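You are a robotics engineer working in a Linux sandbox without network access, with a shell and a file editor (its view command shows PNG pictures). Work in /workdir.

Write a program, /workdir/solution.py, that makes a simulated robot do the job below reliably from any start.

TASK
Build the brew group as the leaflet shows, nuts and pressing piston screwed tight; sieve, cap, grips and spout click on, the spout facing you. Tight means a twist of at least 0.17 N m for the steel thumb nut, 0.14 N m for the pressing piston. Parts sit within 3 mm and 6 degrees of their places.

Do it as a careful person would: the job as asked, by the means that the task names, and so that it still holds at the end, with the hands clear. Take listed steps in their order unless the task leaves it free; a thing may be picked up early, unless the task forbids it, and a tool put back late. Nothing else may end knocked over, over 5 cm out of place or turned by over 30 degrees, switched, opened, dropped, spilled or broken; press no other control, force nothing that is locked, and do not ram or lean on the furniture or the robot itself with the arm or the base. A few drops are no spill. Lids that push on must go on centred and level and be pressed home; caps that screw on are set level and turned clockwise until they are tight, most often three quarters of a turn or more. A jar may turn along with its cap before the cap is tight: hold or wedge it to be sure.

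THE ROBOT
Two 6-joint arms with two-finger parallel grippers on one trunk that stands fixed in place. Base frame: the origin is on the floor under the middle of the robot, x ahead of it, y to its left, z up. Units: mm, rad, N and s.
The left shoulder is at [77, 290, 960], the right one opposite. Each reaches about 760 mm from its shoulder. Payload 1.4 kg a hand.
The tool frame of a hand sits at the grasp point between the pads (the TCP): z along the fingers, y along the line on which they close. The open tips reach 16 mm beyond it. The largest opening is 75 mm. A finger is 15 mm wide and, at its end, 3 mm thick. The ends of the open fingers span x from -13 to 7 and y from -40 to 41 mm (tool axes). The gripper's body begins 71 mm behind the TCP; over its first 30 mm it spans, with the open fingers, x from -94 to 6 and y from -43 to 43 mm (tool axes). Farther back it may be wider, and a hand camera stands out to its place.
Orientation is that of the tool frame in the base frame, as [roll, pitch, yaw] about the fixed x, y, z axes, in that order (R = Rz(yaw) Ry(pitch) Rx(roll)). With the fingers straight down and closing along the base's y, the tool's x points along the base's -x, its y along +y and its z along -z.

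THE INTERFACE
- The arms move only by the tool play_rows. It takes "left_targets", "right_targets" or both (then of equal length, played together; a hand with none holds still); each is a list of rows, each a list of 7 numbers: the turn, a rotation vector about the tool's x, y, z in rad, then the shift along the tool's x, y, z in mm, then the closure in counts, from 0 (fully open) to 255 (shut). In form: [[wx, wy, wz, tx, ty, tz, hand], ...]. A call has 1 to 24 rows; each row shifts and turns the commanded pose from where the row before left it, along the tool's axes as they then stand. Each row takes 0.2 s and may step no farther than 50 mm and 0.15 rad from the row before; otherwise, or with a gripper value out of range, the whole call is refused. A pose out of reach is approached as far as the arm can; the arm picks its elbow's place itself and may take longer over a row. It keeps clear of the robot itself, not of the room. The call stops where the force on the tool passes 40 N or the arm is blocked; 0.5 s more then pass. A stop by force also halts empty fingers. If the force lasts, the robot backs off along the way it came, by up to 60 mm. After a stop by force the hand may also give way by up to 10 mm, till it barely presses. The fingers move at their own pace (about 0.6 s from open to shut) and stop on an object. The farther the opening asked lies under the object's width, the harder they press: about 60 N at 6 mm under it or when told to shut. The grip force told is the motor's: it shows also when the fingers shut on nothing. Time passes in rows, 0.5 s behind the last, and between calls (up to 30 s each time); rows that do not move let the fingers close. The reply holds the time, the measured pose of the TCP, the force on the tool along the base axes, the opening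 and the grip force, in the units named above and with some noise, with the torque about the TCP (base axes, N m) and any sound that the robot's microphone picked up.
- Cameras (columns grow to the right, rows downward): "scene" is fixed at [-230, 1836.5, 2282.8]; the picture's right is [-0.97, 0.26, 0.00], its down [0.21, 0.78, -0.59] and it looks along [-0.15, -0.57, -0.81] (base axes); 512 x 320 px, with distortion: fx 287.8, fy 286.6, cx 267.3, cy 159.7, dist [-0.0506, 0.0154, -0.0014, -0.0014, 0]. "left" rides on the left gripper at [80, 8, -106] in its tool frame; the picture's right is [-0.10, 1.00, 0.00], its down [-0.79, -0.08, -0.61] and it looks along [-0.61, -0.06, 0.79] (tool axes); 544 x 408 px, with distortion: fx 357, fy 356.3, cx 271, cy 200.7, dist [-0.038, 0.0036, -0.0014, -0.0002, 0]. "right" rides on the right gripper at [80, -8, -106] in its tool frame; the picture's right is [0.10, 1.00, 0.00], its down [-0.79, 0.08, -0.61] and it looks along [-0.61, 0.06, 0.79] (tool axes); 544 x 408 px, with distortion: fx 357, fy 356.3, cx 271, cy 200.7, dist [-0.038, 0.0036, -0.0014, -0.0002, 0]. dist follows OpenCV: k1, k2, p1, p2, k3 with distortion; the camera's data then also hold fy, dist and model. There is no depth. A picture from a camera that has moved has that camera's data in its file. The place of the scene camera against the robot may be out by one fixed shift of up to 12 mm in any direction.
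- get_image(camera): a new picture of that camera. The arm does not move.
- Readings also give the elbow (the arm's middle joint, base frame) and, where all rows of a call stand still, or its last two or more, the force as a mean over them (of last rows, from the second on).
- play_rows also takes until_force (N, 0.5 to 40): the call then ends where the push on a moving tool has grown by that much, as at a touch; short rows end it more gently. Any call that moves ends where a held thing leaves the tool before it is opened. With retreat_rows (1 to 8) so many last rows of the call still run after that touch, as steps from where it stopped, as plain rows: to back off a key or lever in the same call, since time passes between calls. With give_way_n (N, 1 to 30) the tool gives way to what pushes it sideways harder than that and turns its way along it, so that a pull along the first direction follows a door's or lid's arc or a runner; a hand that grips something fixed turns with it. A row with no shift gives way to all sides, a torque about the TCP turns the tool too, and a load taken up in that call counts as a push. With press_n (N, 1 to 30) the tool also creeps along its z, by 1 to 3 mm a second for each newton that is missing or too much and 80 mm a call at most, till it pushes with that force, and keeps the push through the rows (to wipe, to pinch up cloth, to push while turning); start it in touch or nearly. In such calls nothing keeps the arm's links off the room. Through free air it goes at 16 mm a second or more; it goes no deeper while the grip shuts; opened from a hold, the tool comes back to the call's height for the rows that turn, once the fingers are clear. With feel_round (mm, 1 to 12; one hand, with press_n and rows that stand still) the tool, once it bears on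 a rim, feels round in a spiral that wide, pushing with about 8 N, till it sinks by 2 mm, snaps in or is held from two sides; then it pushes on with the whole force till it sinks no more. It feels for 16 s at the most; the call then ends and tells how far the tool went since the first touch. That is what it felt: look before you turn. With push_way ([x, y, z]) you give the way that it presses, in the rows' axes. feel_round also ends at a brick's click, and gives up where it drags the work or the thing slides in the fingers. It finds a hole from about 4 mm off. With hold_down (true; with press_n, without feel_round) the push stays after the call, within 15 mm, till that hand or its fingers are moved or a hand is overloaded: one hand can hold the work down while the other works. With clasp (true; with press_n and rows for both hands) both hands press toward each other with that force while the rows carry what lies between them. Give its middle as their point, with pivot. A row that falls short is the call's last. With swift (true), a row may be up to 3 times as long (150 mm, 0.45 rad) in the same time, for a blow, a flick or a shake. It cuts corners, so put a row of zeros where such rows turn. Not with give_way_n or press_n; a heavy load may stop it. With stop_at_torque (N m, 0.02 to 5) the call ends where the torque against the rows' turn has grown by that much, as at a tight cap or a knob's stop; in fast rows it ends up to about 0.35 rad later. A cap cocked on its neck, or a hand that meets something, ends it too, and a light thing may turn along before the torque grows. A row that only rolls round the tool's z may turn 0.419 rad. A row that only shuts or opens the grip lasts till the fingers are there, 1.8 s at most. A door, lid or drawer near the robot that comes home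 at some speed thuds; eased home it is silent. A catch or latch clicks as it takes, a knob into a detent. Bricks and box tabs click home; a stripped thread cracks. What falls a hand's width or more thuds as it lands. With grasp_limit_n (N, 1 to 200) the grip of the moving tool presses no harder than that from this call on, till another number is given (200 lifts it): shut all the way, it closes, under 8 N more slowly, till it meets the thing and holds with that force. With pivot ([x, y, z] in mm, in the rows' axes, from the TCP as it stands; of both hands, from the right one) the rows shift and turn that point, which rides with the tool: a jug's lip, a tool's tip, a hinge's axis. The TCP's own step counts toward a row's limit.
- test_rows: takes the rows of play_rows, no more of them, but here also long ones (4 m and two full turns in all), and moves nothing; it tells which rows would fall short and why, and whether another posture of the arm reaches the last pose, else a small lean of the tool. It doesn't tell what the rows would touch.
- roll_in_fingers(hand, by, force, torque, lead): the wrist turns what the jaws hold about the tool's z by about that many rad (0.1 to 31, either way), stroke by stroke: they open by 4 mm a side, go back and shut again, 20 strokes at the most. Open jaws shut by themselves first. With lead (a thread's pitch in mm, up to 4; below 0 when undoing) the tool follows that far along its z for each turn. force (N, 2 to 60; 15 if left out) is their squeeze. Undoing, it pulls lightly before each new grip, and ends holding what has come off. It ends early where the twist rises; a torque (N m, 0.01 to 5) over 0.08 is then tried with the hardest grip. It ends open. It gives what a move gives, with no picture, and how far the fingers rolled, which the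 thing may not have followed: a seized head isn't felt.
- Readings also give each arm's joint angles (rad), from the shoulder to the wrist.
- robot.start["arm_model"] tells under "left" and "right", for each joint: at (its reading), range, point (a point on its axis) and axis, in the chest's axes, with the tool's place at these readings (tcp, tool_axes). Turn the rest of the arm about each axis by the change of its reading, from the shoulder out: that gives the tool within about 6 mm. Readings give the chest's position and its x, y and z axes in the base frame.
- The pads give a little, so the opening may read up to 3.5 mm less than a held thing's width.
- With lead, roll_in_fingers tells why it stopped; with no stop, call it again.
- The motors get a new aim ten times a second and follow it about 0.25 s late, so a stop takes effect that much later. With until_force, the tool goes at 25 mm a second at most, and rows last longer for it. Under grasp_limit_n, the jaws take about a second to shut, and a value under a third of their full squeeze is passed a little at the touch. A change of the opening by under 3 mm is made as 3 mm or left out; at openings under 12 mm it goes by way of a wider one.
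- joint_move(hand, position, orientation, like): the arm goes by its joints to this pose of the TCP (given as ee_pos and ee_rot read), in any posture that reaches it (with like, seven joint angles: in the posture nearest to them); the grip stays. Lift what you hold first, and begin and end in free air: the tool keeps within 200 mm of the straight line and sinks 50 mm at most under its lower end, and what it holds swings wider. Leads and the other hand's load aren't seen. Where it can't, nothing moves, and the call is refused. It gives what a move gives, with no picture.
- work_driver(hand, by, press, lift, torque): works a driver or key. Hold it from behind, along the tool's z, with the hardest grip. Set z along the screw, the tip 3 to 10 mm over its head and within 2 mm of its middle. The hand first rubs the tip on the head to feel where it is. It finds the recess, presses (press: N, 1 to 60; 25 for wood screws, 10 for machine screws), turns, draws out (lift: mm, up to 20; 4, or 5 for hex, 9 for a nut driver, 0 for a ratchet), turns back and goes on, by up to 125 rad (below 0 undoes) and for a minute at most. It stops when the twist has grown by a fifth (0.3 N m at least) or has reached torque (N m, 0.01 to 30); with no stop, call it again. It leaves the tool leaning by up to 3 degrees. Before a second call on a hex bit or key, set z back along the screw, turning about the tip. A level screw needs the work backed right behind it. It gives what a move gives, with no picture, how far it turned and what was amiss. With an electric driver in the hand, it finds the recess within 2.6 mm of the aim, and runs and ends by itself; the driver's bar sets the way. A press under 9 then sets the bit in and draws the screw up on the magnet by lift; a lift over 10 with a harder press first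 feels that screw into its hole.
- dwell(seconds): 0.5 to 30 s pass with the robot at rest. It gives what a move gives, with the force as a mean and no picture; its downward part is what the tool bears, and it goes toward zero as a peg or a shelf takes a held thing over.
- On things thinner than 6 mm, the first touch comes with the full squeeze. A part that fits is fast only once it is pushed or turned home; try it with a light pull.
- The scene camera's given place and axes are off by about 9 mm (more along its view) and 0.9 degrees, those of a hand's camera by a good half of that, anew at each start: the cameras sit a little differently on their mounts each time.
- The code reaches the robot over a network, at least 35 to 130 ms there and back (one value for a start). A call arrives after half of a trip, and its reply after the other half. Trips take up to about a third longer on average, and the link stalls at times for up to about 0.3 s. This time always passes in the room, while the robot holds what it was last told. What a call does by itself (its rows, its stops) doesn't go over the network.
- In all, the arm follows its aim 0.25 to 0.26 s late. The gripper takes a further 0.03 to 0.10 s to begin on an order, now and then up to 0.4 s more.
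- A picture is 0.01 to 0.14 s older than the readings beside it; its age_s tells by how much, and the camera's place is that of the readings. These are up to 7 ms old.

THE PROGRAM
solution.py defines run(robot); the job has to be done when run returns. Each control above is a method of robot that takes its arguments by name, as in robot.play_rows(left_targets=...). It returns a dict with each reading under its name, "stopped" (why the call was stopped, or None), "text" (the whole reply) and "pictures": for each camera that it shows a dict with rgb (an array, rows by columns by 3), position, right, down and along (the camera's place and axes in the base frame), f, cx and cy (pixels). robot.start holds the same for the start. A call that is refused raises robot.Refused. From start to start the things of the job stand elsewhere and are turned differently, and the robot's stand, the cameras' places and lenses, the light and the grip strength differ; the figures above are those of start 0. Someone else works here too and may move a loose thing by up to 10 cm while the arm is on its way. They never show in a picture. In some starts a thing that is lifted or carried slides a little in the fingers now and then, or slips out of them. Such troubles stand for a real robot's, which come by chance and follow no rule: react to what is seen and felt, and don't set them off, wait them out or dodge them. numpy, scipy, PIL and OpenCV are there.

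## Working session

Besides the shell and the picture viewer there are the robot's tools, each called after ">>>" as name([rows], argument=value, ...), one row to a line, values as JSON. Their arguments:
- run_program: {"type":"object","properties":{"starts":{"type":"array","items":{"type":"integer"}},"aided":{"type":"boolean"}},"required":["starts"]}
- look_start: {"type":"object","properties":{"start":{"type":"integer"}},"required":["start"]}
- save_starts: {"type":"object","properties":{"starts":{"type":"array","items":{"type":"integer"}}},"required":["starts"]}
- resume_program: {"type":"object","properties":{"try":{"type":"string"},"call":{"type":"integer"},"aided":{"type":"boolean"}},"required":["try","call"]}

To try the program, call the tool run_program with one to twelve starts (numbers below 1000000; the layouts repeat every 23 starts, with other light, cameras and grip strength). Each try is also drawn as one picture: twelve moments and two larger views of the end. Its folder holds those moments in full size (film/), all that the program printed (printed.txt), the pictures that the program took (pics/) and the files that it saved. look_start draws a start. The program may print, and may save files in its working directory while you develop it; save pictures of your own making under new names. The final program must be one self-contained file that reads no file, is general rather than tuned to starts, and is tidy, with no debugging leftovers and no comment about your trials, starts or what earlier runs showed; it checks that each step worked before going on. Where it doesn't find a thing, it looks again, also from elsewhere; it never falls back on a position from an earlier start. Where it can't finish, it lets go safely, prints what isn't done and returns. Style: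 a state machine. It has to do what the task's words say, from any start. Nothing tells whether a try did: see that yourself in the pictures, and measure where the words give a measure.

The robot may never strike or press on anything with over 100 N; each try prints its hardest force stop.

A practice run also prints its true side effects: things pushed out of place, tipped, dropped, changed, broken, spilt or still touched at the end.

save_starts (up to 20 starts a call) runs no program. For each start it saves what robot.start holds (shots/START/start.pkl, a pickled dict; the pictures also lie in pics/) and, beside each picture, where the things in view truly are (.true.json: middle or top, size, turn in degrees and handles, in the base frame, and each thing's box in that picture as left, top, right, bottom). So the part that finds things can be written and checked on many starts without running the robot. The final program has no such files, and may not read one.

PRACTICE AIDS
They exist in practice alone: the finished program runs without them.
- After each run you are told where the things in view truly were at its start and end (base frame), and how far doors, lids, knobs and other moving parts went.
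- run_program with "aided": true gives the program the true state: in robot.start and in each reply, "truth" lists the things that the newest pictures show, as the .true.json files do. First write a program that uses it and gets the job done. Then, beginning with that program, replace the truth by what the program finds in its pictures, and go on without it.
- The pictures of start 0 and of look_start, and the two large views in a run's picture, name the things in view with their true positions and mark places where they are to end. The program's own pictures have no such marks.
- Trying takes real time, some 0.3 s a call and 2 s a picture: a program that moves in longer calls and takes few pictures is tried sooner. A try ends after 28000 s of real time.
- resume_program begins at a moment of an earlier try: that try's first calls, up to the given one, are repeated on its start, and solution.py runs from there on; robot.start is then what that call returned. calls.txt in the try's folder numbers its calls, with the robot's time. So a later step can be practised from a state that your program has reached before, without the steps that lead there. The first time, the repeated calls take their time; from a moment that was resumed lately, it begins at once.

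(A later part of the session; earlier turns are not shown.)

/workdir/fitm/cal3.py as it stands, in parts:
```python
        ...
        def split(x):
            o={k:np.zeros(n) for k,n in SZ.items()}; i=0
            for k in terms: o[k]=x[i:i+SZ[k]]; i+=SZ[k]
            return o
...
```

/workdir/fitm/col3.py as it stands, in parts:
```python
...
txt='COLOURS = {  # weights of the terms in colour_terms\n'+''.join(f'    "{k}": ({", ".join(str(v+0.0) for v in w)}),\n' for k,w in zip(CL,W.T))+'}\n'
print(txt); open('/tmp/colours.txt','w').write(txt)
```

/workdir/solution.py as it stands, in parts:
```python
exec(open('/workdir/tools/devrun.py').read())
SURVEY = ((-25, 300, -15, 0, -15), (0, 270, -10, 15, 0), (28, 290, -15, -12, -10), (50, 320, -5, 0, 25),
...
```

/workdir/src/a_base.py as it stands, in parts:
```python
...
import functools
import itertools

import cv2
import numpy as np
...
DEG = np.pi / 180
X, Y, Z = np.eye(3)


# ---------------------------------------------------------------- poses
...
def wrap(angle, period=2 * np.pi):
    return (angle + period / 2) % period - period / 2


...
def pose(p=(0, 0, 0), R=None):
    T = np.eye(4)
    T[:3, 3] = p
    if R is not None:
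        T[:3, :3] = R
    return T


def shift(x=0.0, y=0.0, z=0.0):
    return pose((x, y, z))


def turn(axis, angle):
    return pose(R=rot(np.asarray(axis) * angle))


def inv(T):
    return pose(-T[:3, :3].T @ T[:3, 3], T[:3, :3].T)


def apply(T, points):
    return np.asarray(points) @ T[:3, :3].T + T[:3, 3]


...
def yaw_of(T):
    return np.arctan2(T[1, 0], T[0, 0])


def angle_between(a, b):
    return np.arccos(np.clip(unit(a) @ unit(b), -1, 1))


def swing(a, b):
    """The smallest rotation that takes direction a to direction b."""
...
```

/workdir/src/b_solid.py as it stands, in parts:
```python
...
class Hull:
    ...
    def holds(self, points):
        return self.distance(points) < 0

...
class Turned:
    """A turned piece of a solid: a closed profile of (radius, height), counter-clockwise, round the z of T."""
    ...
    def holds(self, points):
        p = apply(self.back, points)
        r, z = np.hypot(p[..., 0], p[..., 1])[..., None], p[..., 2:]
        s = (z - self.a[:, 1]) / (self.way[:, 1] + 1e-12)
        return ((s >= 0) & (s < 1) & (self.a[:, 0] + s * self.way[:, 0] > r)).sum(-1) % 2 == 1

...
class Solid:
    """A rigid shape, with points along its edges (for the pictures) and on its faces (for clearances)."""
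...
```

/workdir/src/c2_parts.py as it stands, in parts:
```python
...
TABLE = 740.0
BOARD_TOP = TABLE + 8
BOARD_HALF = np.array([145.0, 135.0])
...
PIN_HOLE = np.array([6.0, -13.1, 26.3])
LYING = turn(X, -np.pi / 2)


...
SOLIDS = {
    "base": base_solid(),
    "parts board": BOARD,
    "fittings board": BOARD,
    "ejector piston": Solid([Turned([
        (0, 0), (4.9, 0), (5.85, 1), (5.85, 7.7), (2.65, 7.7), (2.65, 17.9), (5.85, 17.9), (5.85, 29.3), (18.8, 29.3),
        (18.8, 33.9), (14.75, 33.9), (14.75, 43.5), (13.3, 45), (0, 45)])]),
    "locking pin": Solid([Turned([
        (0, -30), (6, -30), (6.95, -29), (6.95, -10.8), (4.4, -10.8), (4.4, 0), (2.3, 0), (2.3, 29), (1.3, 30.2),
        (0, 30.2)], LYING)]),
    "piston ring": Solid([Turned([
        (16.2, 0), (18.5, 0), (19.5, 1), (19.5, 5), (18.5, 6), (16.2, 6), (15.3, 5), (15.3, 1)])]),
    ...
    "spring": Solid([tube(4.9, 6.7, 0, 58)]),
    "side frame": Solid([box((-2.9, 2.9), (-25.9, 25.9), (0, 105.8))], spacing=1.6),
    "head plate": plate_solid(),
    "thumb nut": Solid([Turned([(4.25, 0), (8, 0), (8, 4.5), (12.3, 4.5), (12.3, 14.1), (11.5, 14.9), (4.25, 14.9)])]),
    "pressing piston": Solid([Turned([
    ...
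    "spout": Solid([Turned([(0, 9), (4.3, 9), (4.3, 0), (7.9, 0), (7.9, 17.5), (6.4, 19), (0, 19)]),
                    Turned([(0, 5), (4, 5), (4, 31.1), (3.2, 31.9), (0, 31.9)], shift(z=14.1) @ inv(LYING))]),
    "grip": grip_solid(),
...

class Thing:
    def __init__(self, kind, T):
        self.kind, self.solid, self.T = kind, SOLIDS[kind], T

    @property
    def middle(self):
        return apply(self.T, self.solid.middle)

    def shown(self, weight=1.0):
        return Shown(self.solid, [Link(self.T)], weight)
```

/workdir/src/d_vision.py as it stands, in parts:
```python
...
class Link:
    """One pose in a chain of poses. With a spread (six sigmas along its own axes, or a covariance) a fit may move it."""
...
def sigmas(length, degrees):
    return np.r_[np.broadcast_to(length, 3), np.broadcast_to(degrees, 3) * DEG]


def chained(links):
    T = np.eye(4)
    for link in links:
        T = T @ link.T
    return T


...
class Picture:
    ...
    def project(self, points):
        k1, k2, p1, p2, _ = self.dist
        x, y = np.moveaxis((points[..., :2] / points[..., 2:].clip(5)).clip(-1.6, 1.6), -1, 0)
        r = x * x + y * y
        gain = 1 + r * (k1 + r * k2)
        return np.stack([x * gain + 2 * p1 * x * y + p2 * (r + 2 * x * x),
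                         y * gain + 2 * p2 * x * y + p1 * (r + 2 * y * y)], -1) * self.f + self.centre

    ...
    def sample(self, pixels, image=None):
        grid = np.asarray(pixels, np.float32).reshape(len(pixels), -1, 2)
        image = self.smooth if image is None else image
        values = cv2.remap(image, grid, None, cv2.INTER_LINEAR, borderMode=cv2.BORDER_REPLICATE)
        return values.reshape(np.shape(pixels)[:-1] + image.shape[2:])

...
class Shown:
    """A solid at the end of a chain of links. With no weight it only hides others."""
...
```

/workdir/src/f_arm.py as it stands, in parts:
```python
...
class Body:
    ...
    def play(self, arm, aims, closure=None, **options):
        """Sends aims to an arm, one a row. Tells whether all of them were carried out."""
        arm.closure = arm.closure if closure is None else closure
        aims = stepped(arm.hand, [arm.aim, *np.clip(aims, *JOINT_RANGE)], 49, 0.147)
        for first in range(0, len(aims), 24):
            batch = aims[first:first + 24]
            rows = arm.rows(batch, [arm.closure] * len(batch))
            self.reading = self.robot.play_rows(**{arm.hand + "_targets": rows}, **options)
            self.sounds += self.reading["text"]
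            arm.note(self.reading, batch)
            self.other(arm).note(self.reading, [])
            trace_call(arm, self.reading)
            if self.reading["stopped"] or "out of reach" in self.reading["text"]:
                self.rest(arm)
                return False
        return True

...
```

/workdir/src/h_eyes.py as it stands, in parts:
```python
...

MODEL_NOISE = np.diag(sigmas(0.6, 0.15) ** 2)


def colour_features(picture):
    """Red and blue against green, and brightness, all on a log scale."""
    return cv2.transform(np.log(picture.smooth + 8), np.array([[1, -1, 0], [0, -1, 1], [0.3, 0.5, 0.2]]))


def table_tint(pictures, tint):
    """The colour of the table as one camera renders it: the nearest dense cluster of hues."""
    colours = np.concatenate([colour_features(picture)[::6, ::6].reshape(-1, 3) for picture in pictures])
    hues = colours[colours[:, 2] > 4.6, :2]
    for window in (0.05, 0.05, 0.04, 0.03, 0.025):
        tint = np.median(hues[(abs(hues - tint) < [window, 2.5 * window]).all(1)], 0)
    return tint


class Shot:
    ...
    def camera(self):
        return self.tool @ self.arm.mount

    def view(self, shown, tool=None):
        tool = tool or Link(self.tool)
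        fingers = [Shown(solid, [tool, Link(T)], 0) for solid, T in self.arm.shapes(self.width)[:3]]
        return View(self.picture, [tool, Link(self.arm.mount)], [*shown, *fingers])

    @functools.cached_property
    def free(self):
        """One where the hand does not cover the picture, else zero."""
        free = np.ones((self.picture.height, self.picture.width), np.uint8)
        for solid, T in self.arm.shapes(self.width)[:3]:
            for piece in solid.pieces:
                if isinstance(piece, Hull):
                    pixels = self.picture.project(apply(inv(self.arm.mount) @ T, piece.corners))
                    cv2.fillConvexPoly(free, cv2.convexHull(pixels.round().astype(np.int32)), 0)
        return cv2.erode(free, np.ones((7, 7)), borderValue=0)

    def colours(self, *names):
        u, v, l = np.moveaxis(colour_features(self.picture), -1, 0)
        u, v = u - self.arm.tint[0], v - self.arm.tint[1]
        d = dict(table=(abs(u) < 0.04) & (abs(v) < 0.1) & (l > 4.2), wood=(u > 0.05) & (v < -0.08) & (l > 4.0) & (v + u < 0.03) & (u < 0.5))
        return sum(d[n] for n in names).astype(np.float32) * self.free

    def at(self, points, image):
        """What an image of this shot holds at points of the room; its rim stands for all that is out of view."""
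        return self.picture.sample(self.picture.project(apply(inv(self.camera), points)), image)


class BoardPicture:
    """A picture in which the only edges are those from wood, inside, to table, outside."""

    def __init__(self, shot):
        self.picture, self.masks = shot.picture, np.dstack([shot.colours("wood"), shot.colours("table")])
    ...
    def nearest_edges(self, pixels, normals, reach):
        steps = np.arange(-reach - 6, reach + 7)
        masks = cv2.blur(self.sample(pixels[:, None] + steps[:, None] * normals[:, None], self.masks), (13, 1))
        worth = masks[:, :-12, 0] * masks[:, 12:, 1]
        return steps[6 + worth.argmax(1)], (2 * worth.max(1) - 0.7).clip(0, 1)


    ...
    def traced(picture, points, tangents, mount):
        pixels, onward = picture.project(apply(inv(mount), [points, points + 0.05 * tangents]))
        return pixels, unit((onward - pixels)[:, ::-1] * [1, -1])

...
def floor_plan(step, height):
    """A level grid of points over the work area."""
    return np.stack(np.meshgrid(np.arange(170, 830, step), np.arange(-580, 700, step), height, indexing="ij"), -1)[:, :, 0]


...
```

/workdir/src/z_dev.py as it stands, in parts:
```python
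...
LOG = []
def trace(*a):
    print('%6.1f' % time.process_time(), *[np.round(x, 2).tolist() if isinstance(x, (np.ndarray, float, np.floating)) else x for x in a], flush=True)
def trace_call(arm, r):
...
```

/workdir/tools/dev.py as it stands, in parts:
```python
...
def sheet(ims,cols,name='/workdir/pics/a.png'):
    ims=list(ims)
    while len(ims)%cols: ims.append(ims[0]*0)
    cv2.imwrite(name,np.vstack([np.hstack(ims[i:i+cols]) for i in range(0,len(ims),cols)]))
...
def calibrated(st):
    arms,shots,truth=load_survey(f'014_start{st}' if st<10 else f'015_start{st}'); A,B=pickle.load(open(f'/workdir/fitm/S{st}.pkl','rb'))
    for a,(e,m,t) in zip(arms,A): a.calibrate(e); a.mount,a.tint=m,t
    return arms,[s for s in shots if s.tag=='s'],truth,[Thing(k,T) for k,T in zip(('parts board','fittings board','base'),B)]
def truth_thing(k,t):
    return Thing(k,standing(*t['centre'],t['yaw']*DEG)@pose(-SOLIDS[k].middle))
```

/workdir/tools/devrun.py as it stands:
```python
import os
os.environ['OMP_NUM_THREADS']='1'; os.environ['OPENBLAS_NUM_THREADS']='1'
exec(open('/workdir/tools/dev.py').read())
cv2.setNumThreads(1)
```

```bash
cd /workdir && python3 - <<'E'
p='src/c2_parts.py'; s=open(p).read()
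a=s.index('    "locking pin"'); b=s.index('    "piston ring"')
s=s[:a]+'''    "locking pin": Solid([Turned([
        (0, 0), (1.3, 0), (2.3, 1.2), (2.3, 30.2), (4.4, 30.2), (4.4, 41), (6.95, 41), (6.95, 59.2), (6, 60.2),
        (0, 60.2)])]),
'''+s[b:]
s=s.replace('LYING = turn(X, -np.pi / 2)\n','').replace('shift(z=14.1) @ inv(LYING)','shift(z=14.1) @ turn(X, np.pi / 2)')
s=s[:s.index('class Thing:')].rstrip()+'''
PAINT = {"base": ("light", "dark"), "head plate": ("dark",), "cylinder": ("brown",), "side frame": ("light", "dark"),
         "pressing piston": ("light",), "ejector piston": ("light",), "sieve": ("light",), "spring": ("light",),
         "locking pin": ("green",), "piston ring": ("orange",), "thumb nut": ("light",), "cap": ("blue",),
         "grip": ("red",), "spout": ("dark",), "plunger": ("brass",)}
TWOFOLD = ("cylinder", "side frame", "head plate", "grip")
NOT_ROUND = TWOFOLD + ("base", "spout")
EITHER_WAY_UP = ("piston ring", "spring", "plunger", "side frame")


def symmetries(kind, steps=24):
    """The turns about its own axis after which a part looks the same."""
    count = 2 if kind in TWOFOLD else 1 if kind in NOT_ROUND else steps
    return np.array([turn(Z, 2 * np.pi * k / count) for k in range(count)])


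@functools.cache
def rests(kind):
    """The ways a thing can lie on a level floor with its middle over the origin; upright comes first."""
    solid, ups = SOLIDS[kind], [Z]
    inner = np.random.default_rng(0).uniform(solid.extremes.min(0), solid.extremes.max(0), (6000, 3))
    centre = np.mean([apply(S, inner[solid.holds(inner)].mean(0)) for S in symmetries(kind)], 0)
    planes = ConvexHull(solid.extremes - centre).equations
    feet = -planes[:, :3] * planes[:, 3:]
    planes = planes[(feet @ planes[:, :3].T + planes[:, 3]).max(1) < 0.01]
    for up in -planes[np.argsort(-planes[:, 3]), :3] if kind != "base" else ():
        alike = symmetries(kind, 72)[:, :3, :3] @ up
        if kind in EITHER_WAY_UP:
            alike = np.r_[alike, alike * [1, -1, -1]]
        if (alike @ np.transpose(ups)).max() < np.cos(20 * DEG):
            ups.append(up)
    poses = [pose(R=swing(up, Z)) @ pose(-solid.middle) for up in ups]
    return [shift(z=-apply(T, solid.extremes)[:, 2].min()) @ T for T in poses]


'''+s[s.index('class Thing:'):]
open(p,'w').write(s)
p='src/h_eyes.py'; s=open(p).read()
s=s.replace('MODEL_NOISE = np.diag(sigmas(0.6, 0.15) ** 2)\n','MODEL_NOISE = np.diag(sigmas(0.6, 0.15) ** 2)\n'+open('/tmp/colours.txt').read())
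s=s.replace('def table_tint','''def colour_terms(picture, tint):
    u, v, light = cv2.split(colour_features(picture) - np.float32([*tint, 0]))
    d = 6 - light
    u, v = u / d, v / d
    return np.stack([np.ones_like(u), u, v, d, u * u, u * v, u * d, v * v, v * d, d * d])


def table_tint''',1)
a=s.index("    def colours(self"); b=s.index("    def at(self")
s=s[:a]+'''    @functools.cached_property
    def palette(self):
        odds = np.tensordot(np.float32(list(COLOURS.values())), colour_terms(self.picture, self.arm.tint), 1)
        odds = np.exp((odds - odds.max(0)).clip(-20))
        return dict(zip(COLOURS, (odds * (255 / odds.sum(0))).astype(np.uint8) * self.free))

    def colours(self, *names):
        """For each pixel, how likely it has one of these colours."""
        return sum(self.palette[name] for name in names) / np.float32(255)

    def pixels(self, points):
        return self.picture.project(apply(inv(self.camera).astype(np.float32), np.float32(points)))

    def uncovered(self, things):
        """One where neither the hand nor one of the things covers the picture."""
        free = self.free.copy()
        for thing in things:
            pixels = self.pixels(apply(thing.T, thing.solid.cloud))
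            columns, rows = pixels[self.picture.inside(pixels)].round().astype(int).T
            if len(rows):
                dots = np.ones_like(free)
                dots[rows, columns] = 0
                free &= cv2.erode(dots, None, iterations=1 + int(750 / np.linalg.norm(self.camera[:3, 3] - thing.middle)))
        return free

'''+s[b:]
s=s.replace("return self.picture.sample(self.picture.project(apply(inv(self.camera), points)), image)","return self.picture.sample(self.pixels(points), image)")
open(p,'w').write(s)
E
cat > src/g_bench.py <<'E'
# ---------------------------------------------------------------- what stands on the bench

class Bench:
    def __init__(self):
        self.boards, self.things = [], []

    def ground(self, points, margin=0.0):
        """The height of the table or board under each point."""
        points = np.asarray(points)
        over = [(abs(apply(inv(board.T), points)[..., :2]) < BOARD_HALF + margin).all(-1) for board in self.boards]
        return np.where(np.any(over, 0), BOARD_TOP, TABLE)


E
cat > src/i_find.py <<'E'
# ---------------------------------------------------------------- finding things

def painted(kind, points):
    """Which points of a part bear its telling colour."""
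    return points[:, 2] > (31 if kind == "locking pin" else -1)


def thinned(points, most):
    return points[np.random.default_rng(0).permutation(len(points))[:most]]


def likeness(kind, shot, view, item):
    """How well a picture bears out a fitted part (0 to 1), and the number of edge points that tell."""
    edges = view.edges(item, 200)
    if len(edges[0]) < 10:
        return 0.0, 0
    _, pixels, normals = view.traced(item, edges)
    miss, clear = shot.picture.nearest_edges(pixels, normals, 2)
    on_edge = np.average(clear * np.exp(-(miss / 1.2) ** 2), weights=np.where(edges[3], 1, 0.4))
    rim = edges[3] & painted(kind, edges[0])
    inside, outside = shot.picture.sample([pixels - 2 * normals, pixels + 2.5 * normals], shot.colours(*PAINT[kind]))
    return (on_edge + ((inside - outside) * rim).sum() / (rim.sum() + 3)) / 2, len(pixels)


def fit_thing(kind, T, shots, others, spread=sigmas(4, (8, 8, 12)), reaches=(6, 5, 4, 3, 2, 1.5)):
    """Fits a part near a pose to some pictures. Gives its likeness and pose."""
    solid = SOLIDS[kind]
    place = Link(pose(apply(T, solid.middle)), spread)
    item = Shown(solid, [place, Link(inv(place.T) @ T)])
    views = [shot.view([item] + shot.screens(others, place.T[:3, 3], solid.radius), Link(shot.tool, sigmas(0.25, 0.02)))
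             for shot in shots]
    fit(views, reaches, 160)
    scores, counts = np.transpose([likeness(kind, shot, view, item) for shot, view in zip(shots, views)])
    return scores @ counts / (counts.sum() + 15), chained(item.links)


class Search:
    """Looks for things in a set of pictures: by their colours first, then by their edges."""

    def __init__(self, bench, shots, known):
        self.bench, self.shots, self.known = bench, shots, list(known)
        self.free = {shot: shot.uncovered(known) for shot in shots}

    def add(self, thing):
        self.known.append(thing)
        for shot in self.shots:
            self.free[shot] &= shot.uncovered([thing])

    def evidence(self, kind, points, shots):
        """The share of the pictures that show a part's colour at each point."""
        votes = sum(shot.at(points, np.dstack([shot.colours(*PAINT[kind]) * self.free[shot], self.free[shot]]))
                    for shot in shots)
        return votes[..., 0] / (votes[..., 1] + 0.3)

    def best_shots(self, point, radius, most):
        points = point + 0.5 * radius * np.array(list(itertools.product((-1, 0, 1), (-1, 0, 1), [0])))
        worth = {shot: shot.at(points, self.free[shot]).mean() / np.linalg.norm(shot.camera[:3, 3] - point)
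                 for shot in self.shots}
        return [shot for shot in sorted(worth, key=worth.get, reverse=True)[:most] if worth[shot] > 1 / 1200]

    def spots(self, kind, count, near, within):
        """Where the colour of a part is densest."""
        solid, plan = SOLIDS[kind], floor_plan(4, 0)
        ground, size = self.bench.ground(plan)[..., None], np.ptp(solid.extremes, axis=0)
        levels = [self.evidence(kind, plan + (ground + z) * Z, self.shots) for z in np.arange(7, min(size.max(), 45), 12)]
        density = cv2.GaussianBlur(sum(np.power(levels, 3)), (0, 0), np.sort(size)[1] / 12)
        density[(plan[..., 0] > 775) | (np.linalg.norm(plan[..., :2] - near[:2], axis=2) > within)] = 0
        for _ in range(count):
            peak = np.unravel_index(density.argmax(), density.shape)
            if density[peak] > 0.015:
                yield plan[peak] + ground[peak] * Z
            density[np.linalg.norm(plan - plan[peak], axis=2) < solid.radius + 10] = 0

    def guesses(self, kind, spot, shots):
        """For each way a part can lie, the poses near a spot that cover most of its colour."""
        solid = SOLIDS[kind]
        points = thinned(solid.cloud[painted(kind, solid.cloud)], 40)
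        span = np.linspace(-1, 1, 7) * (3 + solid.radius / 4)
        moves = np.array([pose(spot + move) for move in itertools.product(span, span, (0, 8))])
        found = []
        for rest in rests(kind):
            upright = abs(rest[2, 2]) > 0.99
            yaws = np.arange(0, 360 / len(symmetries(kind)) if upright else 360, 15)
            centred = pose(-apply(rest, points).mean(0) * [1, 1, 0]) @ rest
            for sector in np.array_split(yaws, -(-len(yaws) // 12)):
                poses = (moves[:, None] @ np.array([turn(Z, yaw * DEG) @ centred for yaw in sector])).reshape(-1, 4, 4)
                cover = self.evidence(kind, points @ poses[:, :3, :3].transpose(0, 2, 1) + poses[:, None, :3, 3], shots)
                cover = (cover ** 2).mean(1)
                found.append((cover.max(), poses[cover.argmax()]))
        found.sort(key=lambda guess: -guess[0])
        return [T for cover, T in found[:7] if cover > max(0.1, 0.7 * found[0][0])]

    def find(self, kind, near=np.zeros(3), within=2000):
        """The likeness and pose of the best match for a part."""
        best = 0.0, None
        for spot in self.spots(kind, 6, near, within):
            shots = self.best_shots(spot + SOLIDS[kind].radius / 2 * Z, SOLIDS[kind].radius, 4)
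            fits = [fit_thing(kind, T, shots, self.known) for T in self.guesses(kind, spot, shots)] if shots else []
            trace('     ', kind, spot, len(shots), [(round(s, 2), round(angle_between(T[:3, 2], Z) / DEG)) for s, T in fits], level=2)
            if fits:
                fits.append(fit_thing(kind, max(fits, key=first)[1], shots, self.known))
            best = max([best, *fits], key=first)
            if best[0] > 0.7:
                break
        return best


E
python3 - <<'E'
p='/workdir/src/h_eyes.py'; s=open(p).read()
s=s.replace('''    @functools.cached_property
    def free''','''    def screens(self, things, point, radius):
        """Those of the things that may hide some of a ball from the camera."""
        line = np.linspace(point, self.camera[:3, 3], 30)
        return [thing.shown(0) for thing in things
                if np.linalg.norm(line - thing.middle, axis=1).min() < thing.solid.radius + radius]

    @functools.cached_property
    def free''',1); open(p,'w').write(s)
p='/workdir/src/a_base.py'; s=open(p).read()
s=s.replace("X, Y, Z = np.eye(3)\n","X, Y, Z = np.eye(3)\nfirst = operator.itemgetter(0)\n").replace("import itertools\n","import itertools\nimport operator\n"); open(p,'w').write(s)
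p='/workdir/src/f_arm.py'; s=open(p).read()
s=s.replace("for first in range(0, len(aims), 24):","for begin in range(0, len(aims), 24):").replace("aims[first:first + 24]","aims[begin:begin + 24]"); open(p,'w').write(s)
p='/workdir/src/z_dev.py'; s=open(p).read()
s=s.replace("def trace(*a):\n    print(","VERBOSE = 1\nnp.set_printoptions(legacy='1.25')\ndef trace(*a, level=1):\n    if level <= VERBOSE: print("); open(p,'w').write(s)
p='/workdir/tools/dev.py'; s=open(p).read()
s=s.replace("t['yaw']*DEG)@pose(-SOLIDS[k].middle))","t['yaw']*DEG)@turn(X,np.pi/2*(k=='locking pin'))@pose(-SOLIDS[k].middle))"); open(p,'w').write(s)
E
cat > fitm/det1.py <<'E'
import sys; exec(open('/workdir/tools/devrun.py').read())
VERBOSE=int(os.environ.get('V',1)); ALL=os.environ.get('ALL')
for st in map(int,sys.argv[1:]):
    arms,shots,truth,B=calibrated(st); bench=Bench(); bench.boards=B[:2]; S=Search(bench,shots,[]); t0=time.time(); out=[]
    for kind in PAINT:
        for n in range(2 if kind in('spring','side frame','thumb nut','grip') else 1):
            sc,T=S.find(kind)
            if T is None: out.append(f'\n   {kind} NONE'); continue
            th=Thing(kind,T); c=[(np.linalg.norm(th.middle-t['centre']),t) for k,t in truth if k==kind]
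            if sc>.4: S.add(th)
            if not c: out.append(f'{kind[:4]} {sc:.2f}?'); continue
            d,t=min(c,key=first); tilt=angle_between(T[:3,2],Z)/DEG
            if kind in EITHER_WAY_UP: tilt=min(tilt,180-tilt)
            dy=wrap(yaw_of(T)/DEG-t['yaw'],360/len(symmetries(kind))) if kind in NOT_ROUND else 0
            dt=0 if kind=='locking pin' else tilt-t['tilt']
            out.append(f"\n   {kind} {sc:.2f} d={(th.middle-t['centre']).round(1)} tilt {tilt:.0f}/{t['tilt']} dyaw {dy:.0f}\n" if d>3 or abs(dt)>6 or abs(dy)>5 or ALL else f'{kind[:4]} {sc*100:.0f}')
    print(st,f'{time.time()-t0:.0f}s',' '.join(sorted(out,key=lambda o:o[0]=='\n')).replace('\n \n','\n').rstrip(),flush=True)
E
cat > tools/par.sh <<'E'
#!/bin/bash
# par.sh script args... : splits the args over two processes
s=$1; shift; a=(); b=(); i=0
for x in "$@"; do if (( i%2==0 )); then a+=($x); else b+=($x); fi; i=$((i+1)); done
python3 $s "${a[@]}" > /tmp/a.txt 2>&1 & python3 $s "${b[@]}" > /tmp/b.txt 2>&1; wait; cat /tmp/a.txt /tmp/b.txt
E
chmod +x tools/par.sh; python3 fitm/cal5.py 2; python3 -c "
exec(open('/workdir/tools/devrun.py').read())
for k in PAINT: print(k,[round(angle_between(T[:3,2],Z)/DEG) for T in rests(k)],end='; ')"; tools/par.sh fitm/det1.py 0 1 2 3 4 5 6 7 8 9
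```

```text
2 rough [[-12.0, 12.0, -5.0], [-5.0, 28.0, 6.0]] [[0.0, 0.0, 0.0], [0.0, 0.0, 0.0]] 1.5
 wood [[0.5, -0.6, -1.0], [-1.7, 0.6, 0.3]] [[-77.0, -8.0, 71.0], [44.0, -23.0, -23.0]] 2.2
 fine [[0.8, 1.2, -0.7], [-1.9, -1.3, 0.3]] [[-55.0, -9.0, 81.0], [44.0, -26.0, -30.0]] 5.4
   left [  0.8  22.3 -37.  -55.3  -9.3  81.3   1.9   0.6   0.    1.8 -17.2] 25 chi [1.22 2.16] mm [0.61 1.44] [ 3.48  3.41 10.95 -0.14  0.11 -0.16]
   right [  6.5  20.9  -2.   43.8 -25.8 -29.9  -1.9  -0.7   1.9  -3.6 -19.9] 20 chi [1.43 2.33] mm [0.79 1.1 ] [ 2.63  2.23  0.58  0.49  0.34 -0.43]
base [0]; head plate [0, 180, 90, 90]; cylinder [0, 180, 86, 86, 86, 129, 129]; side frame [0, 90, 90]; pressing piston [0, 81, 107, 180]; ejector piston [0, 180, 113, 65, 90]; sieve [0, 180, 90]; spring [0, 90]; locking pin [0, 90, 180]; piston ring [0, 90]; thumb nut [0, 180, 46, 90]; cap [0, 90, 132, 180]; grip [0, 90, 180, 135, 90]; spout [0, 90, 90, 180, 135, 135, 24, 36, 36, 90, 90]; plunger [0, 90]; 0 42s cyli 56 lock 62 cap 70 plun 62 
   base 0.32 d=[-0.1  0.5  0.3] tilt 0/0 dyaw -180
   head plate 0.43 d=[-22.1 955.8   0.8] tilt 180/9 dyaw -14
   side frame 0.30 d=[ 163.  -157.5  -56.7] tilt 87/0 dyaw -76
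   side frame 0.30 d=[ 163.  -157.5  -56.7] tilt 87/0 dyaw -76
   pressing piston 0.15 d=[234.7 479.7 -13.1] tilt 105/0 dyaw 0
   ejector piston 0.13 d=[378.3 -15.   -1.8] tilt 127/0 dyaw 0
   sieve 0.36 d=[ 356.4 -184.8  -22.9] tilt 39/0 dyaw 0
   spring 0.32 d=[ 254.7 -152.8  -29.8] tilt 89/0 dyaw 0
   spring 0.32 d=[ 254.7 -152.8  -29.8] tilt 89/0 dyaw 0
   piston ring 0.50 d=[-0.4  1.1 -2.1] tilt 7/0 dyaw 0
   thumb nut 0.24 d=[-30.9 115.9  -2.6] tilt 113/0 dyaw 0
   thumb nut 0.24 d=[-30.9 115.9  -2.6] tilt 113/0 dyaw 0
   grip 0.62 d=[-0.5  1.3  0.6] tilt 161/25 dyaw 2
   grip 0.49 d=[-1.4 -1.4  1.5] tilt 158/21 dyaw -0
   spout 0.26 d=[228.9  23.9  -6.6] tilt 79/0 dyaw 132
2 31s spri 65 lock 61 pist 52 
   base 0.11 d=[  6.8 -22.7  -4.1] tilt 0/0 dyaw -157
   head plate 0.36 d=[  3.2 -16.8  -3.4] tilt 174/6 dyaw -0
   cylinder 0.42 d=[ 1.  -0.3 -0.2] tilt 0/0 dyaw -50
   side frame 0.47 d=[  -9.2 -394.6  -37.4] tilt 86/0 dyaw -69
   side frame 0.40 d=[  79.2 -689.5  -45.1] tilt 90/0 dyaw -5
   pressing piston 0.13 d=[ -86.7 -206.4   -6. ] tilt 173/0 dyaw 0
   ejector piston 0.28 d=[-136.7 -920.6   -9.2] tilt 89/0 dyaw 0
   sieve 0.48 d=[  30.8 -896.4    1. ] tilt 91/0 dyaw 0
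   spring 0.35 d=[ -68.8 -804.5    0.7] tilt 10/0 dyaw 0
   thumb nut 0.14 d=[ 229.5 -223.5    0.2] tilt 22/0 dyaw 0
   thumb nut 0.14 d=[ 229.5 -223.5    0.2] tilt 22/0 dyaw 0
   cap 0.64 d=[-2.1 -0.8  2.3] tilt 2/0 dyaw 0
   grip 0.71 d=[-0.3 -1.2 -3.4] tilt 177/0 dyaw -1
   grip 0.68 d=[-1.  -0.7 -2. ] tilt 178/0 dyaw 0
   spout 0.24 d=[148.8 432.6   2.7] tilt 11/0 dyaw -8
   plunger 0.49 d=[-2.1 -1.9  6.3] tilt 3/0 dyaw 0
4 34s base 39 cyli 53 spri 69 lock 64 cap 64 plun 77 
   head plate 0.42 d=[-13.4   2.1  -1.7] tilt 172/11 dyaw 0
   side frame 0.25 d=[ -81.9 -199.1  -34.2] tilt 89/0 dyaw -12
   side frame 0.25 d=[ -81.9 -199.1  -34.2] tilt 89/0 dyaw -12
   pressing piston 0.18 d=[-142.7  367.8  -28.9] tilt 93/0 dyaw 0
   ejector piston 0.21 d=[ 243.1 -532.5    3.6] tilt 63/0 dyaw 0
   sieve 0.20 d=[  30.6 -370.2    8.9] tilt 94/0 dyaw 0
   spring 0.64 d=[ 1.   2.  -3.8] tilt 0/0 dyaw 0
   piston ring 0.50 d=[-1.9  1.2 -1.5] tilt 12/0 dyaw 0
   thumb nut 0.18 d=[-70.8 206.3  -2.9] tilt 64/0 dyaw 0
   thumb nut 0.18 d=[-70.8 206.3  -2.9] tilt 64/0 dyaw 0
   grip 0.62 d=[-2.9 -0.6  3.2] tilt 152/0 dyaw -1
   grip 0.59 d=[-1.6 -1.1  3. ] tilt 4/0 dyaw -0
   spout 0.28 d=[-38.1 455.5  -4. ] tilt 89/0 dyaw 121
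6 34s base 37 cyli 58 cap 68 grip 52 plun 70 
   head plate 0.39 d=[  1.9 -12.2  -3.6] tilt 178/0 dyaw -1
   side frame 0.44 d=[  85.4 -704.9  -59.2] tilt 90/0 dyaw -35
   side frame 0.25 d=[  53.6 -252.   -43.1] tilt 90/0 dyaw -25
   pressing piston 0.18 d=[271.2 388.3 -13.5] tilt 115/0 dyaw 0
   ejector piston 0.15 d=[ 390.4 -200.2  -10. ] tilt 59/0 dyaw 0
   sieve 0.15 d=[ 414.7 -359.4   -5.3] tilt 11/0 dyaw 0
   spring 0.65 d=[-0.7  3.3 -2.5] tilt 1/0 dyaw 0
   spring 0.12 d=[ 310.3 -292.1  -21.3] tilt 80/0 dyaw 0
   locking pin 0.52 d=[ 1.7  2.8 -4.8] tilt 88/0 dyaw 0
   piston ring 0.52 d=[-0.7  4.1 -2.7] tilt 3/0 dyaw 0
   thumb nut 0.06 d=[ 277.5 -293.4   -3. ] tilt 78/0 dyaw 0
   thumb nut 0.06 d=[ 277.5 -293.4   -3. ] tilt 78/0 dyaw 0
   grip 0.65 d=[ 1.8 -0.4 -1.5] tilt 174/0 dyaw -0
   spout 0.29 d=[293.7 230.9  11.3] tilt 128/90 dyaw 168
8 48s base 44 pist 60 cap 70 
   head plate 0.31 d=[  9.1 -13.9 -10.7] tilt 167/10 dyaw 7
   cylinder 0.38 d=[ 1.  -0.1  0.1] tilt 0/0 dyaw -62
   side frame 0.48 d=[  46.2 -394.1  -44.6] tilt 86/0 dyaw -10
   side frame 0.33 d=[  64.  -710.8  -62.9] tilt 79/0 dyaw -43
   pressing piston 0.23 d=[ 268.2 1024.2  -10.5] tilt 92/0 dyaw 0
   ejector piston 0.14 d=[362.6 -98.1   0.8] tilt 128/0 dyaw 0
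   sieve 0.27 d=[ 354.9 -174.3  -16.5] tilt 36/0 dyaw 0
   spring 0.39 d=[ 248.2 -304.2  -26.1] tilt 88/0 dyaw 0
   spring 0.39 d=[ 248.2 -304.2  -26.1] tilt 88/0 dyaw 0
   locking pin 0.38 d=[0.5 3.3 0.2] tilt 91/0 dyaw 0
   thumb nut 0.32 d=[-122.3  564.3    4.4] tilt 36/0 dyaw 0
   thumb nut 0.32 d=[-122.3  564.3    4.4] tilt 36/0 dyaw 0
   grip 0.68 d=[-1.4  0.9  5.7] tilt 12/90 dyaw -5
   grip 0.65 d=[-1.2 -0.5  3.5] tilt 4/0 dyaw 0
   spout 0.40 d=[244.7 715.5  -1.8] tilt 47/0 dyaw 123
   plunger 0.82 d=[ 3.7  1.1 -4.4] tilt 1/0 dyaw 0
1 43s cyli 61 lock 56 cap 68 grip 0.69? grip 0.63? spou 0.18? 
   base 0.29 d=[ 3.3  4.8 -1.2] tilt 2/0 dyaw -1
   head plate 0.30 d=[ 3.2 13.5 -9. ] tilt 173/16 dyaw -0
   side frame 0.35 d=[ 202.  -462.7  -30. ] tilt 86/0 dyaw -83
   side frame 0.35 d=[ 202.  -462.7  -30. ] tilt 86/0 dyaw -83
   pressing piston 0.18 d=[237.5 168.1 -13.8] tilt 115/0 dyaw 0
   ejector piston 0.19 d=[ 333.4 -380.3   -3.1] tilt 170/0 dyaw 0
   sieve 0.45 d=[ 387.3 -364.1  -20.7] tilt 149/0 dyaw 0
   spring 0.43 d=[ 284.8 -502.7  -27.2] tilt 85/0 dyaw 0
   spring 0.36 d=[ 282.6 -372.6  -24.6] tilt 84/0 dyaw 0
   piston ring 0.51 d=[ 0.6  1.4 -3.2] tilt 8/0 dyaw 0
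   thumb nut 0.25 d=[209.9 235.8 -21. ] tilt 21/0 dyaw 0
   thumb nut 0.25 d=[209.9 235.8 -21. ] tilt 21/0 dyaw 0
   plunger 0.56 d=[ 2.3 -1.2 -2. ] tilt 1/0 dyaw 0
3 35s cyli 61 pist 64 cap 71 plun 76 
   base 0.38 d=[ 0.5 -0.1  0.3] tilt 0/0 dyaw 180
   head plate 0.31 d=[-34.7  21.7  -4. ] tilt 171/7 dyaw -1
   side frame 0.20 d=[ -46.8 -217.1  -56. ] tilt 90/0 dyaw 12
   side frame 0.20 d=[ -46.8 -217.1  -56. ] tilt 90/0 dyaw 12
   pressing piston 0.16 d=[174.7 565.3  -1.6] tilt 166/0 dyaw 0
   ejector piston 0.14 d=[ 370.7 -118.1    0.4] tilt 43/0 dyaw 0
   sieve 0.15 d=[ 370.9 -144.    17.1] tilt 96/0 dyaw 0
   spring 0.26 d=[ 270.  -105.5   -8.2] tilt 19/0 dyaw 0
   spring 0.26 d=[ 270.  -105.5   -8.2] tilt 19/0 dyaw 0
   locking pin 0.57 d=[ 3.4  2.6 -4.9] tilt 92/0 dyaw 0
   thumb nut 0.15 d=[270.6 359.3  -3.9] tilt 176/0 dyaw 0
   thumb nut 0.15 d=[270.6 359.3  -3.9] tilt 176/0 dyaw 0
   grip 0.75 d=[-0.3 -1.1  0.1] tilt 176/0 dyaw 0
   grip 0.65 d=[-1.3 -1.3  1.2] tilt 169/90 dyaw 84
   spout 0.28 d=[278.5 -75.1  10. ] tilt 37/90 dyaw 42
5 44s base 43 cyli 58 lock 69 pist 59 plun 77 
   head plate 0.39 d=[  0.3 -15.5  -3.3] tilt 179/0 dyaw -0
   side frame 0.23 d=[ 175.3 -281.4  -26.4] tilt 89/0 dyaw 86
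   side frame 0.23 d=[ 175.3 -281.4  -26.4] tilt 89/0 dyaw 86
   pressing piston 0.18 d=[310.5 530.1 -27.1] tilt 101/0 dyaw 0
   ejector piston 0.20 d=[394.5  17.8  -2.7] tilt 79/0 dyaw 0
   sieve 0.23 d=[ 380.8 -341.8  -13.3] tilt 13/0 dyaw 0
   spring 0.36 d=[ 279.8 -295.8  -31.4] tilt 88/0 dyaw 0
   spring 0.36 d=[ 279.8 -295.8  -31.4] tilt 88/0 dyaw 0
   thumb nut 0.19 d=[ -39.5 -115.7    4.9] tilt 164/0 dyaw 0
   thumb nut 0.19 d=[ -39.5 -115.7    4.9] tilt 164/0 dyaw 0
   cap 0.51 d=[ 2.4 -1.7 -1.2] tilt 168/131 dyaw 0
   grip 0.68 d=[-1.3 -0.2 -0.4] tilt 175/0 dyaw 1
   grip 0.62 d=[-1.2  0.7 -4.6] tilt 177/21 dyaw -1
   spout 0.30 d=[253.2  53.1   3.8] tilt 53/0 dyaw 102
7 39s cyli 51 cap 64 grip 66 
   base 0.33 d=[ 0.4 -0.4  1.5] tilt 1/0 dyaw 179
   head plate 0.33 d=[ -0.1 -18.9  -3.2] tilt 179/0 dyaw 0
   side frame 0.23 d=[ -58.5 -204.5  -52.4] tilt 89/0 dyaw 9
   side frame 0.23 d=[ -58.5 -204.5  -52.4] tilt 89/0 dyaw 9
   pressing piston 0.16 d=[240.1 312.9  -7.3] tilt 4/0 dyaw 0
   ejector piston 0.15 d=[ 411.4 -166.5    7.1] tilt 68/0 dyaw 0
   sieve 0.15 d=[ 375.2 -376.2    6.9] tilt 84/0 dyaw 0
   spring 0.16 d=[ 276.2 -300.3  -22.6] tilt 89/0 dyaw 0
   spring 0.16 d=[ 276.2 -300.3  -22.6] tilt 89/0 dyaw 0
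   locking pin 0.54 d=[ 0.8 -0.9 -4.4] tilt 83/0 dyaw 0
   piston ring 0.48 d=[ 1.9  2.  -3.6] tilt 12/0 dyaw 0
   thumb nut 0.08 d=[ 191.1 -287.7   -2. ] tilt 88/0 dyaw 0
   thumb nut 0.08 d=[ 191.1 -287.7   -2. ] tilt 88/0 dyaw 0
   grip 0.66 d=[ 0.3 -1.6 -3.8] tilt 178/0 dyaw -0
   spout 0.27 d=[-84.  261.2   6.1] tilt 88/0 dyaw 26
   plunger 0.77 d=[-1.9 -1.   2.4] tilt 0/0 dyaw 0
9 45s cap 72 plun 67 
   base 0.43 d=[0.1 0.1 0.4] tilt 0/0 dyaw -179
   head plate 0.38 d=[  3.6 934.8   4.3] tilt 107/0 dyaw 17
   cylinder 0.21 d=[-219.2   77.3   -5.8] tilt 83/0 dyaw 82
   side frame 0.25 d=[ 200.8 -432.7  -52.1] tilt 90/0 dyaw 86
   side frame 0.25 d=[ 200.8 -432.7  -52.1] tilt 90/0 dyaw 86
   pressing piston 0.21 d=[205.8 420.3 -15.3] tilt 114/0 dyaw 0
   ejector piston 0.18 d=[ 381.2 -466.9   10.2] tilt 12/65 dyaw 0
   sieve 0.23 d=[ 413.  -313.1  -10. ] tilt 166/0 dyaw 0
   spring 0.40 d=[ 298.8 -515.7  -29.9] tilt 85/0 dyaw 0
   spring 0.34 d=[ 302.9 -417.4  -29. ] tilt 89/0 dyaw 0
   locking pin 0.64 d=[ 1.4  2.3 -2.4] tilt 89/0 dyaw 0
   piston ring 0.56 d=[-1.1  3.  -1.6] tilt 6/0 dyaw 0
   thumb nut 0.28 d=[251.  176.   -4.4] tilt 51/0 dyaw 0
   thumb nut 0.28 d=[251.  176.   -4.4] tilt 51/0 dyaw 0
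   grip 0.70 d=[-28.3 -67.9   2.1] tilt 177/24 dyaw -50
   grip 0.56 d=[ 0.5 -0.9  1.1] tilt 7/24 dyaw 0
   spout 0.29 d=[100.5 804.3  11.4] tilt 39/90 dyaw 167
```

```bash
cd /workdir && cat > fitm/mos.py <<'E'
import sys; exec(open('/workdir/tools/devrun.py').read())
ims=[]
C=np.array([(120,200,120),(60,150,200),(255,255,255),(60,60,60),(0,255,0),(0,120,255),(30,50,120),(0,255,255),(255,0,0),(0,0,255)],np.float32)
for st in map(int,sys.argv[1:]):
    arms,shots,truth,B=calibrated(st); G=np.stack(np.meshgrid(np.arange(900,150,-2.5),np.arange(800,-650,-2.5),[744.],indexing='ij'),-1)[:,:,0]
    W=sum(s.at(G,s.free) for s in shots)+.01
    im=sum(sum(s.at(G,s.colours(n))[...,None]*c for n,c in zip(COLOURS,C)) for s in shots)/W[...,None]; im=im.astype(np.uint8)
    for x in range(200,900,100): cv2.putText(im,str(x),(0,int((900-x)/2.5)+3),0,.35,(255,0,255))
    for y in range(-600,800,200): cv2.putText(im,str(y),(int((800-y)/2.5)-10,297),0,.35,(255,0,255))
    ims.append(im)
sheet(ims,3)
E
python3 fitm/mos.py 0 1 2 3 5 6 7 8 9
```

```text
(no output)
```

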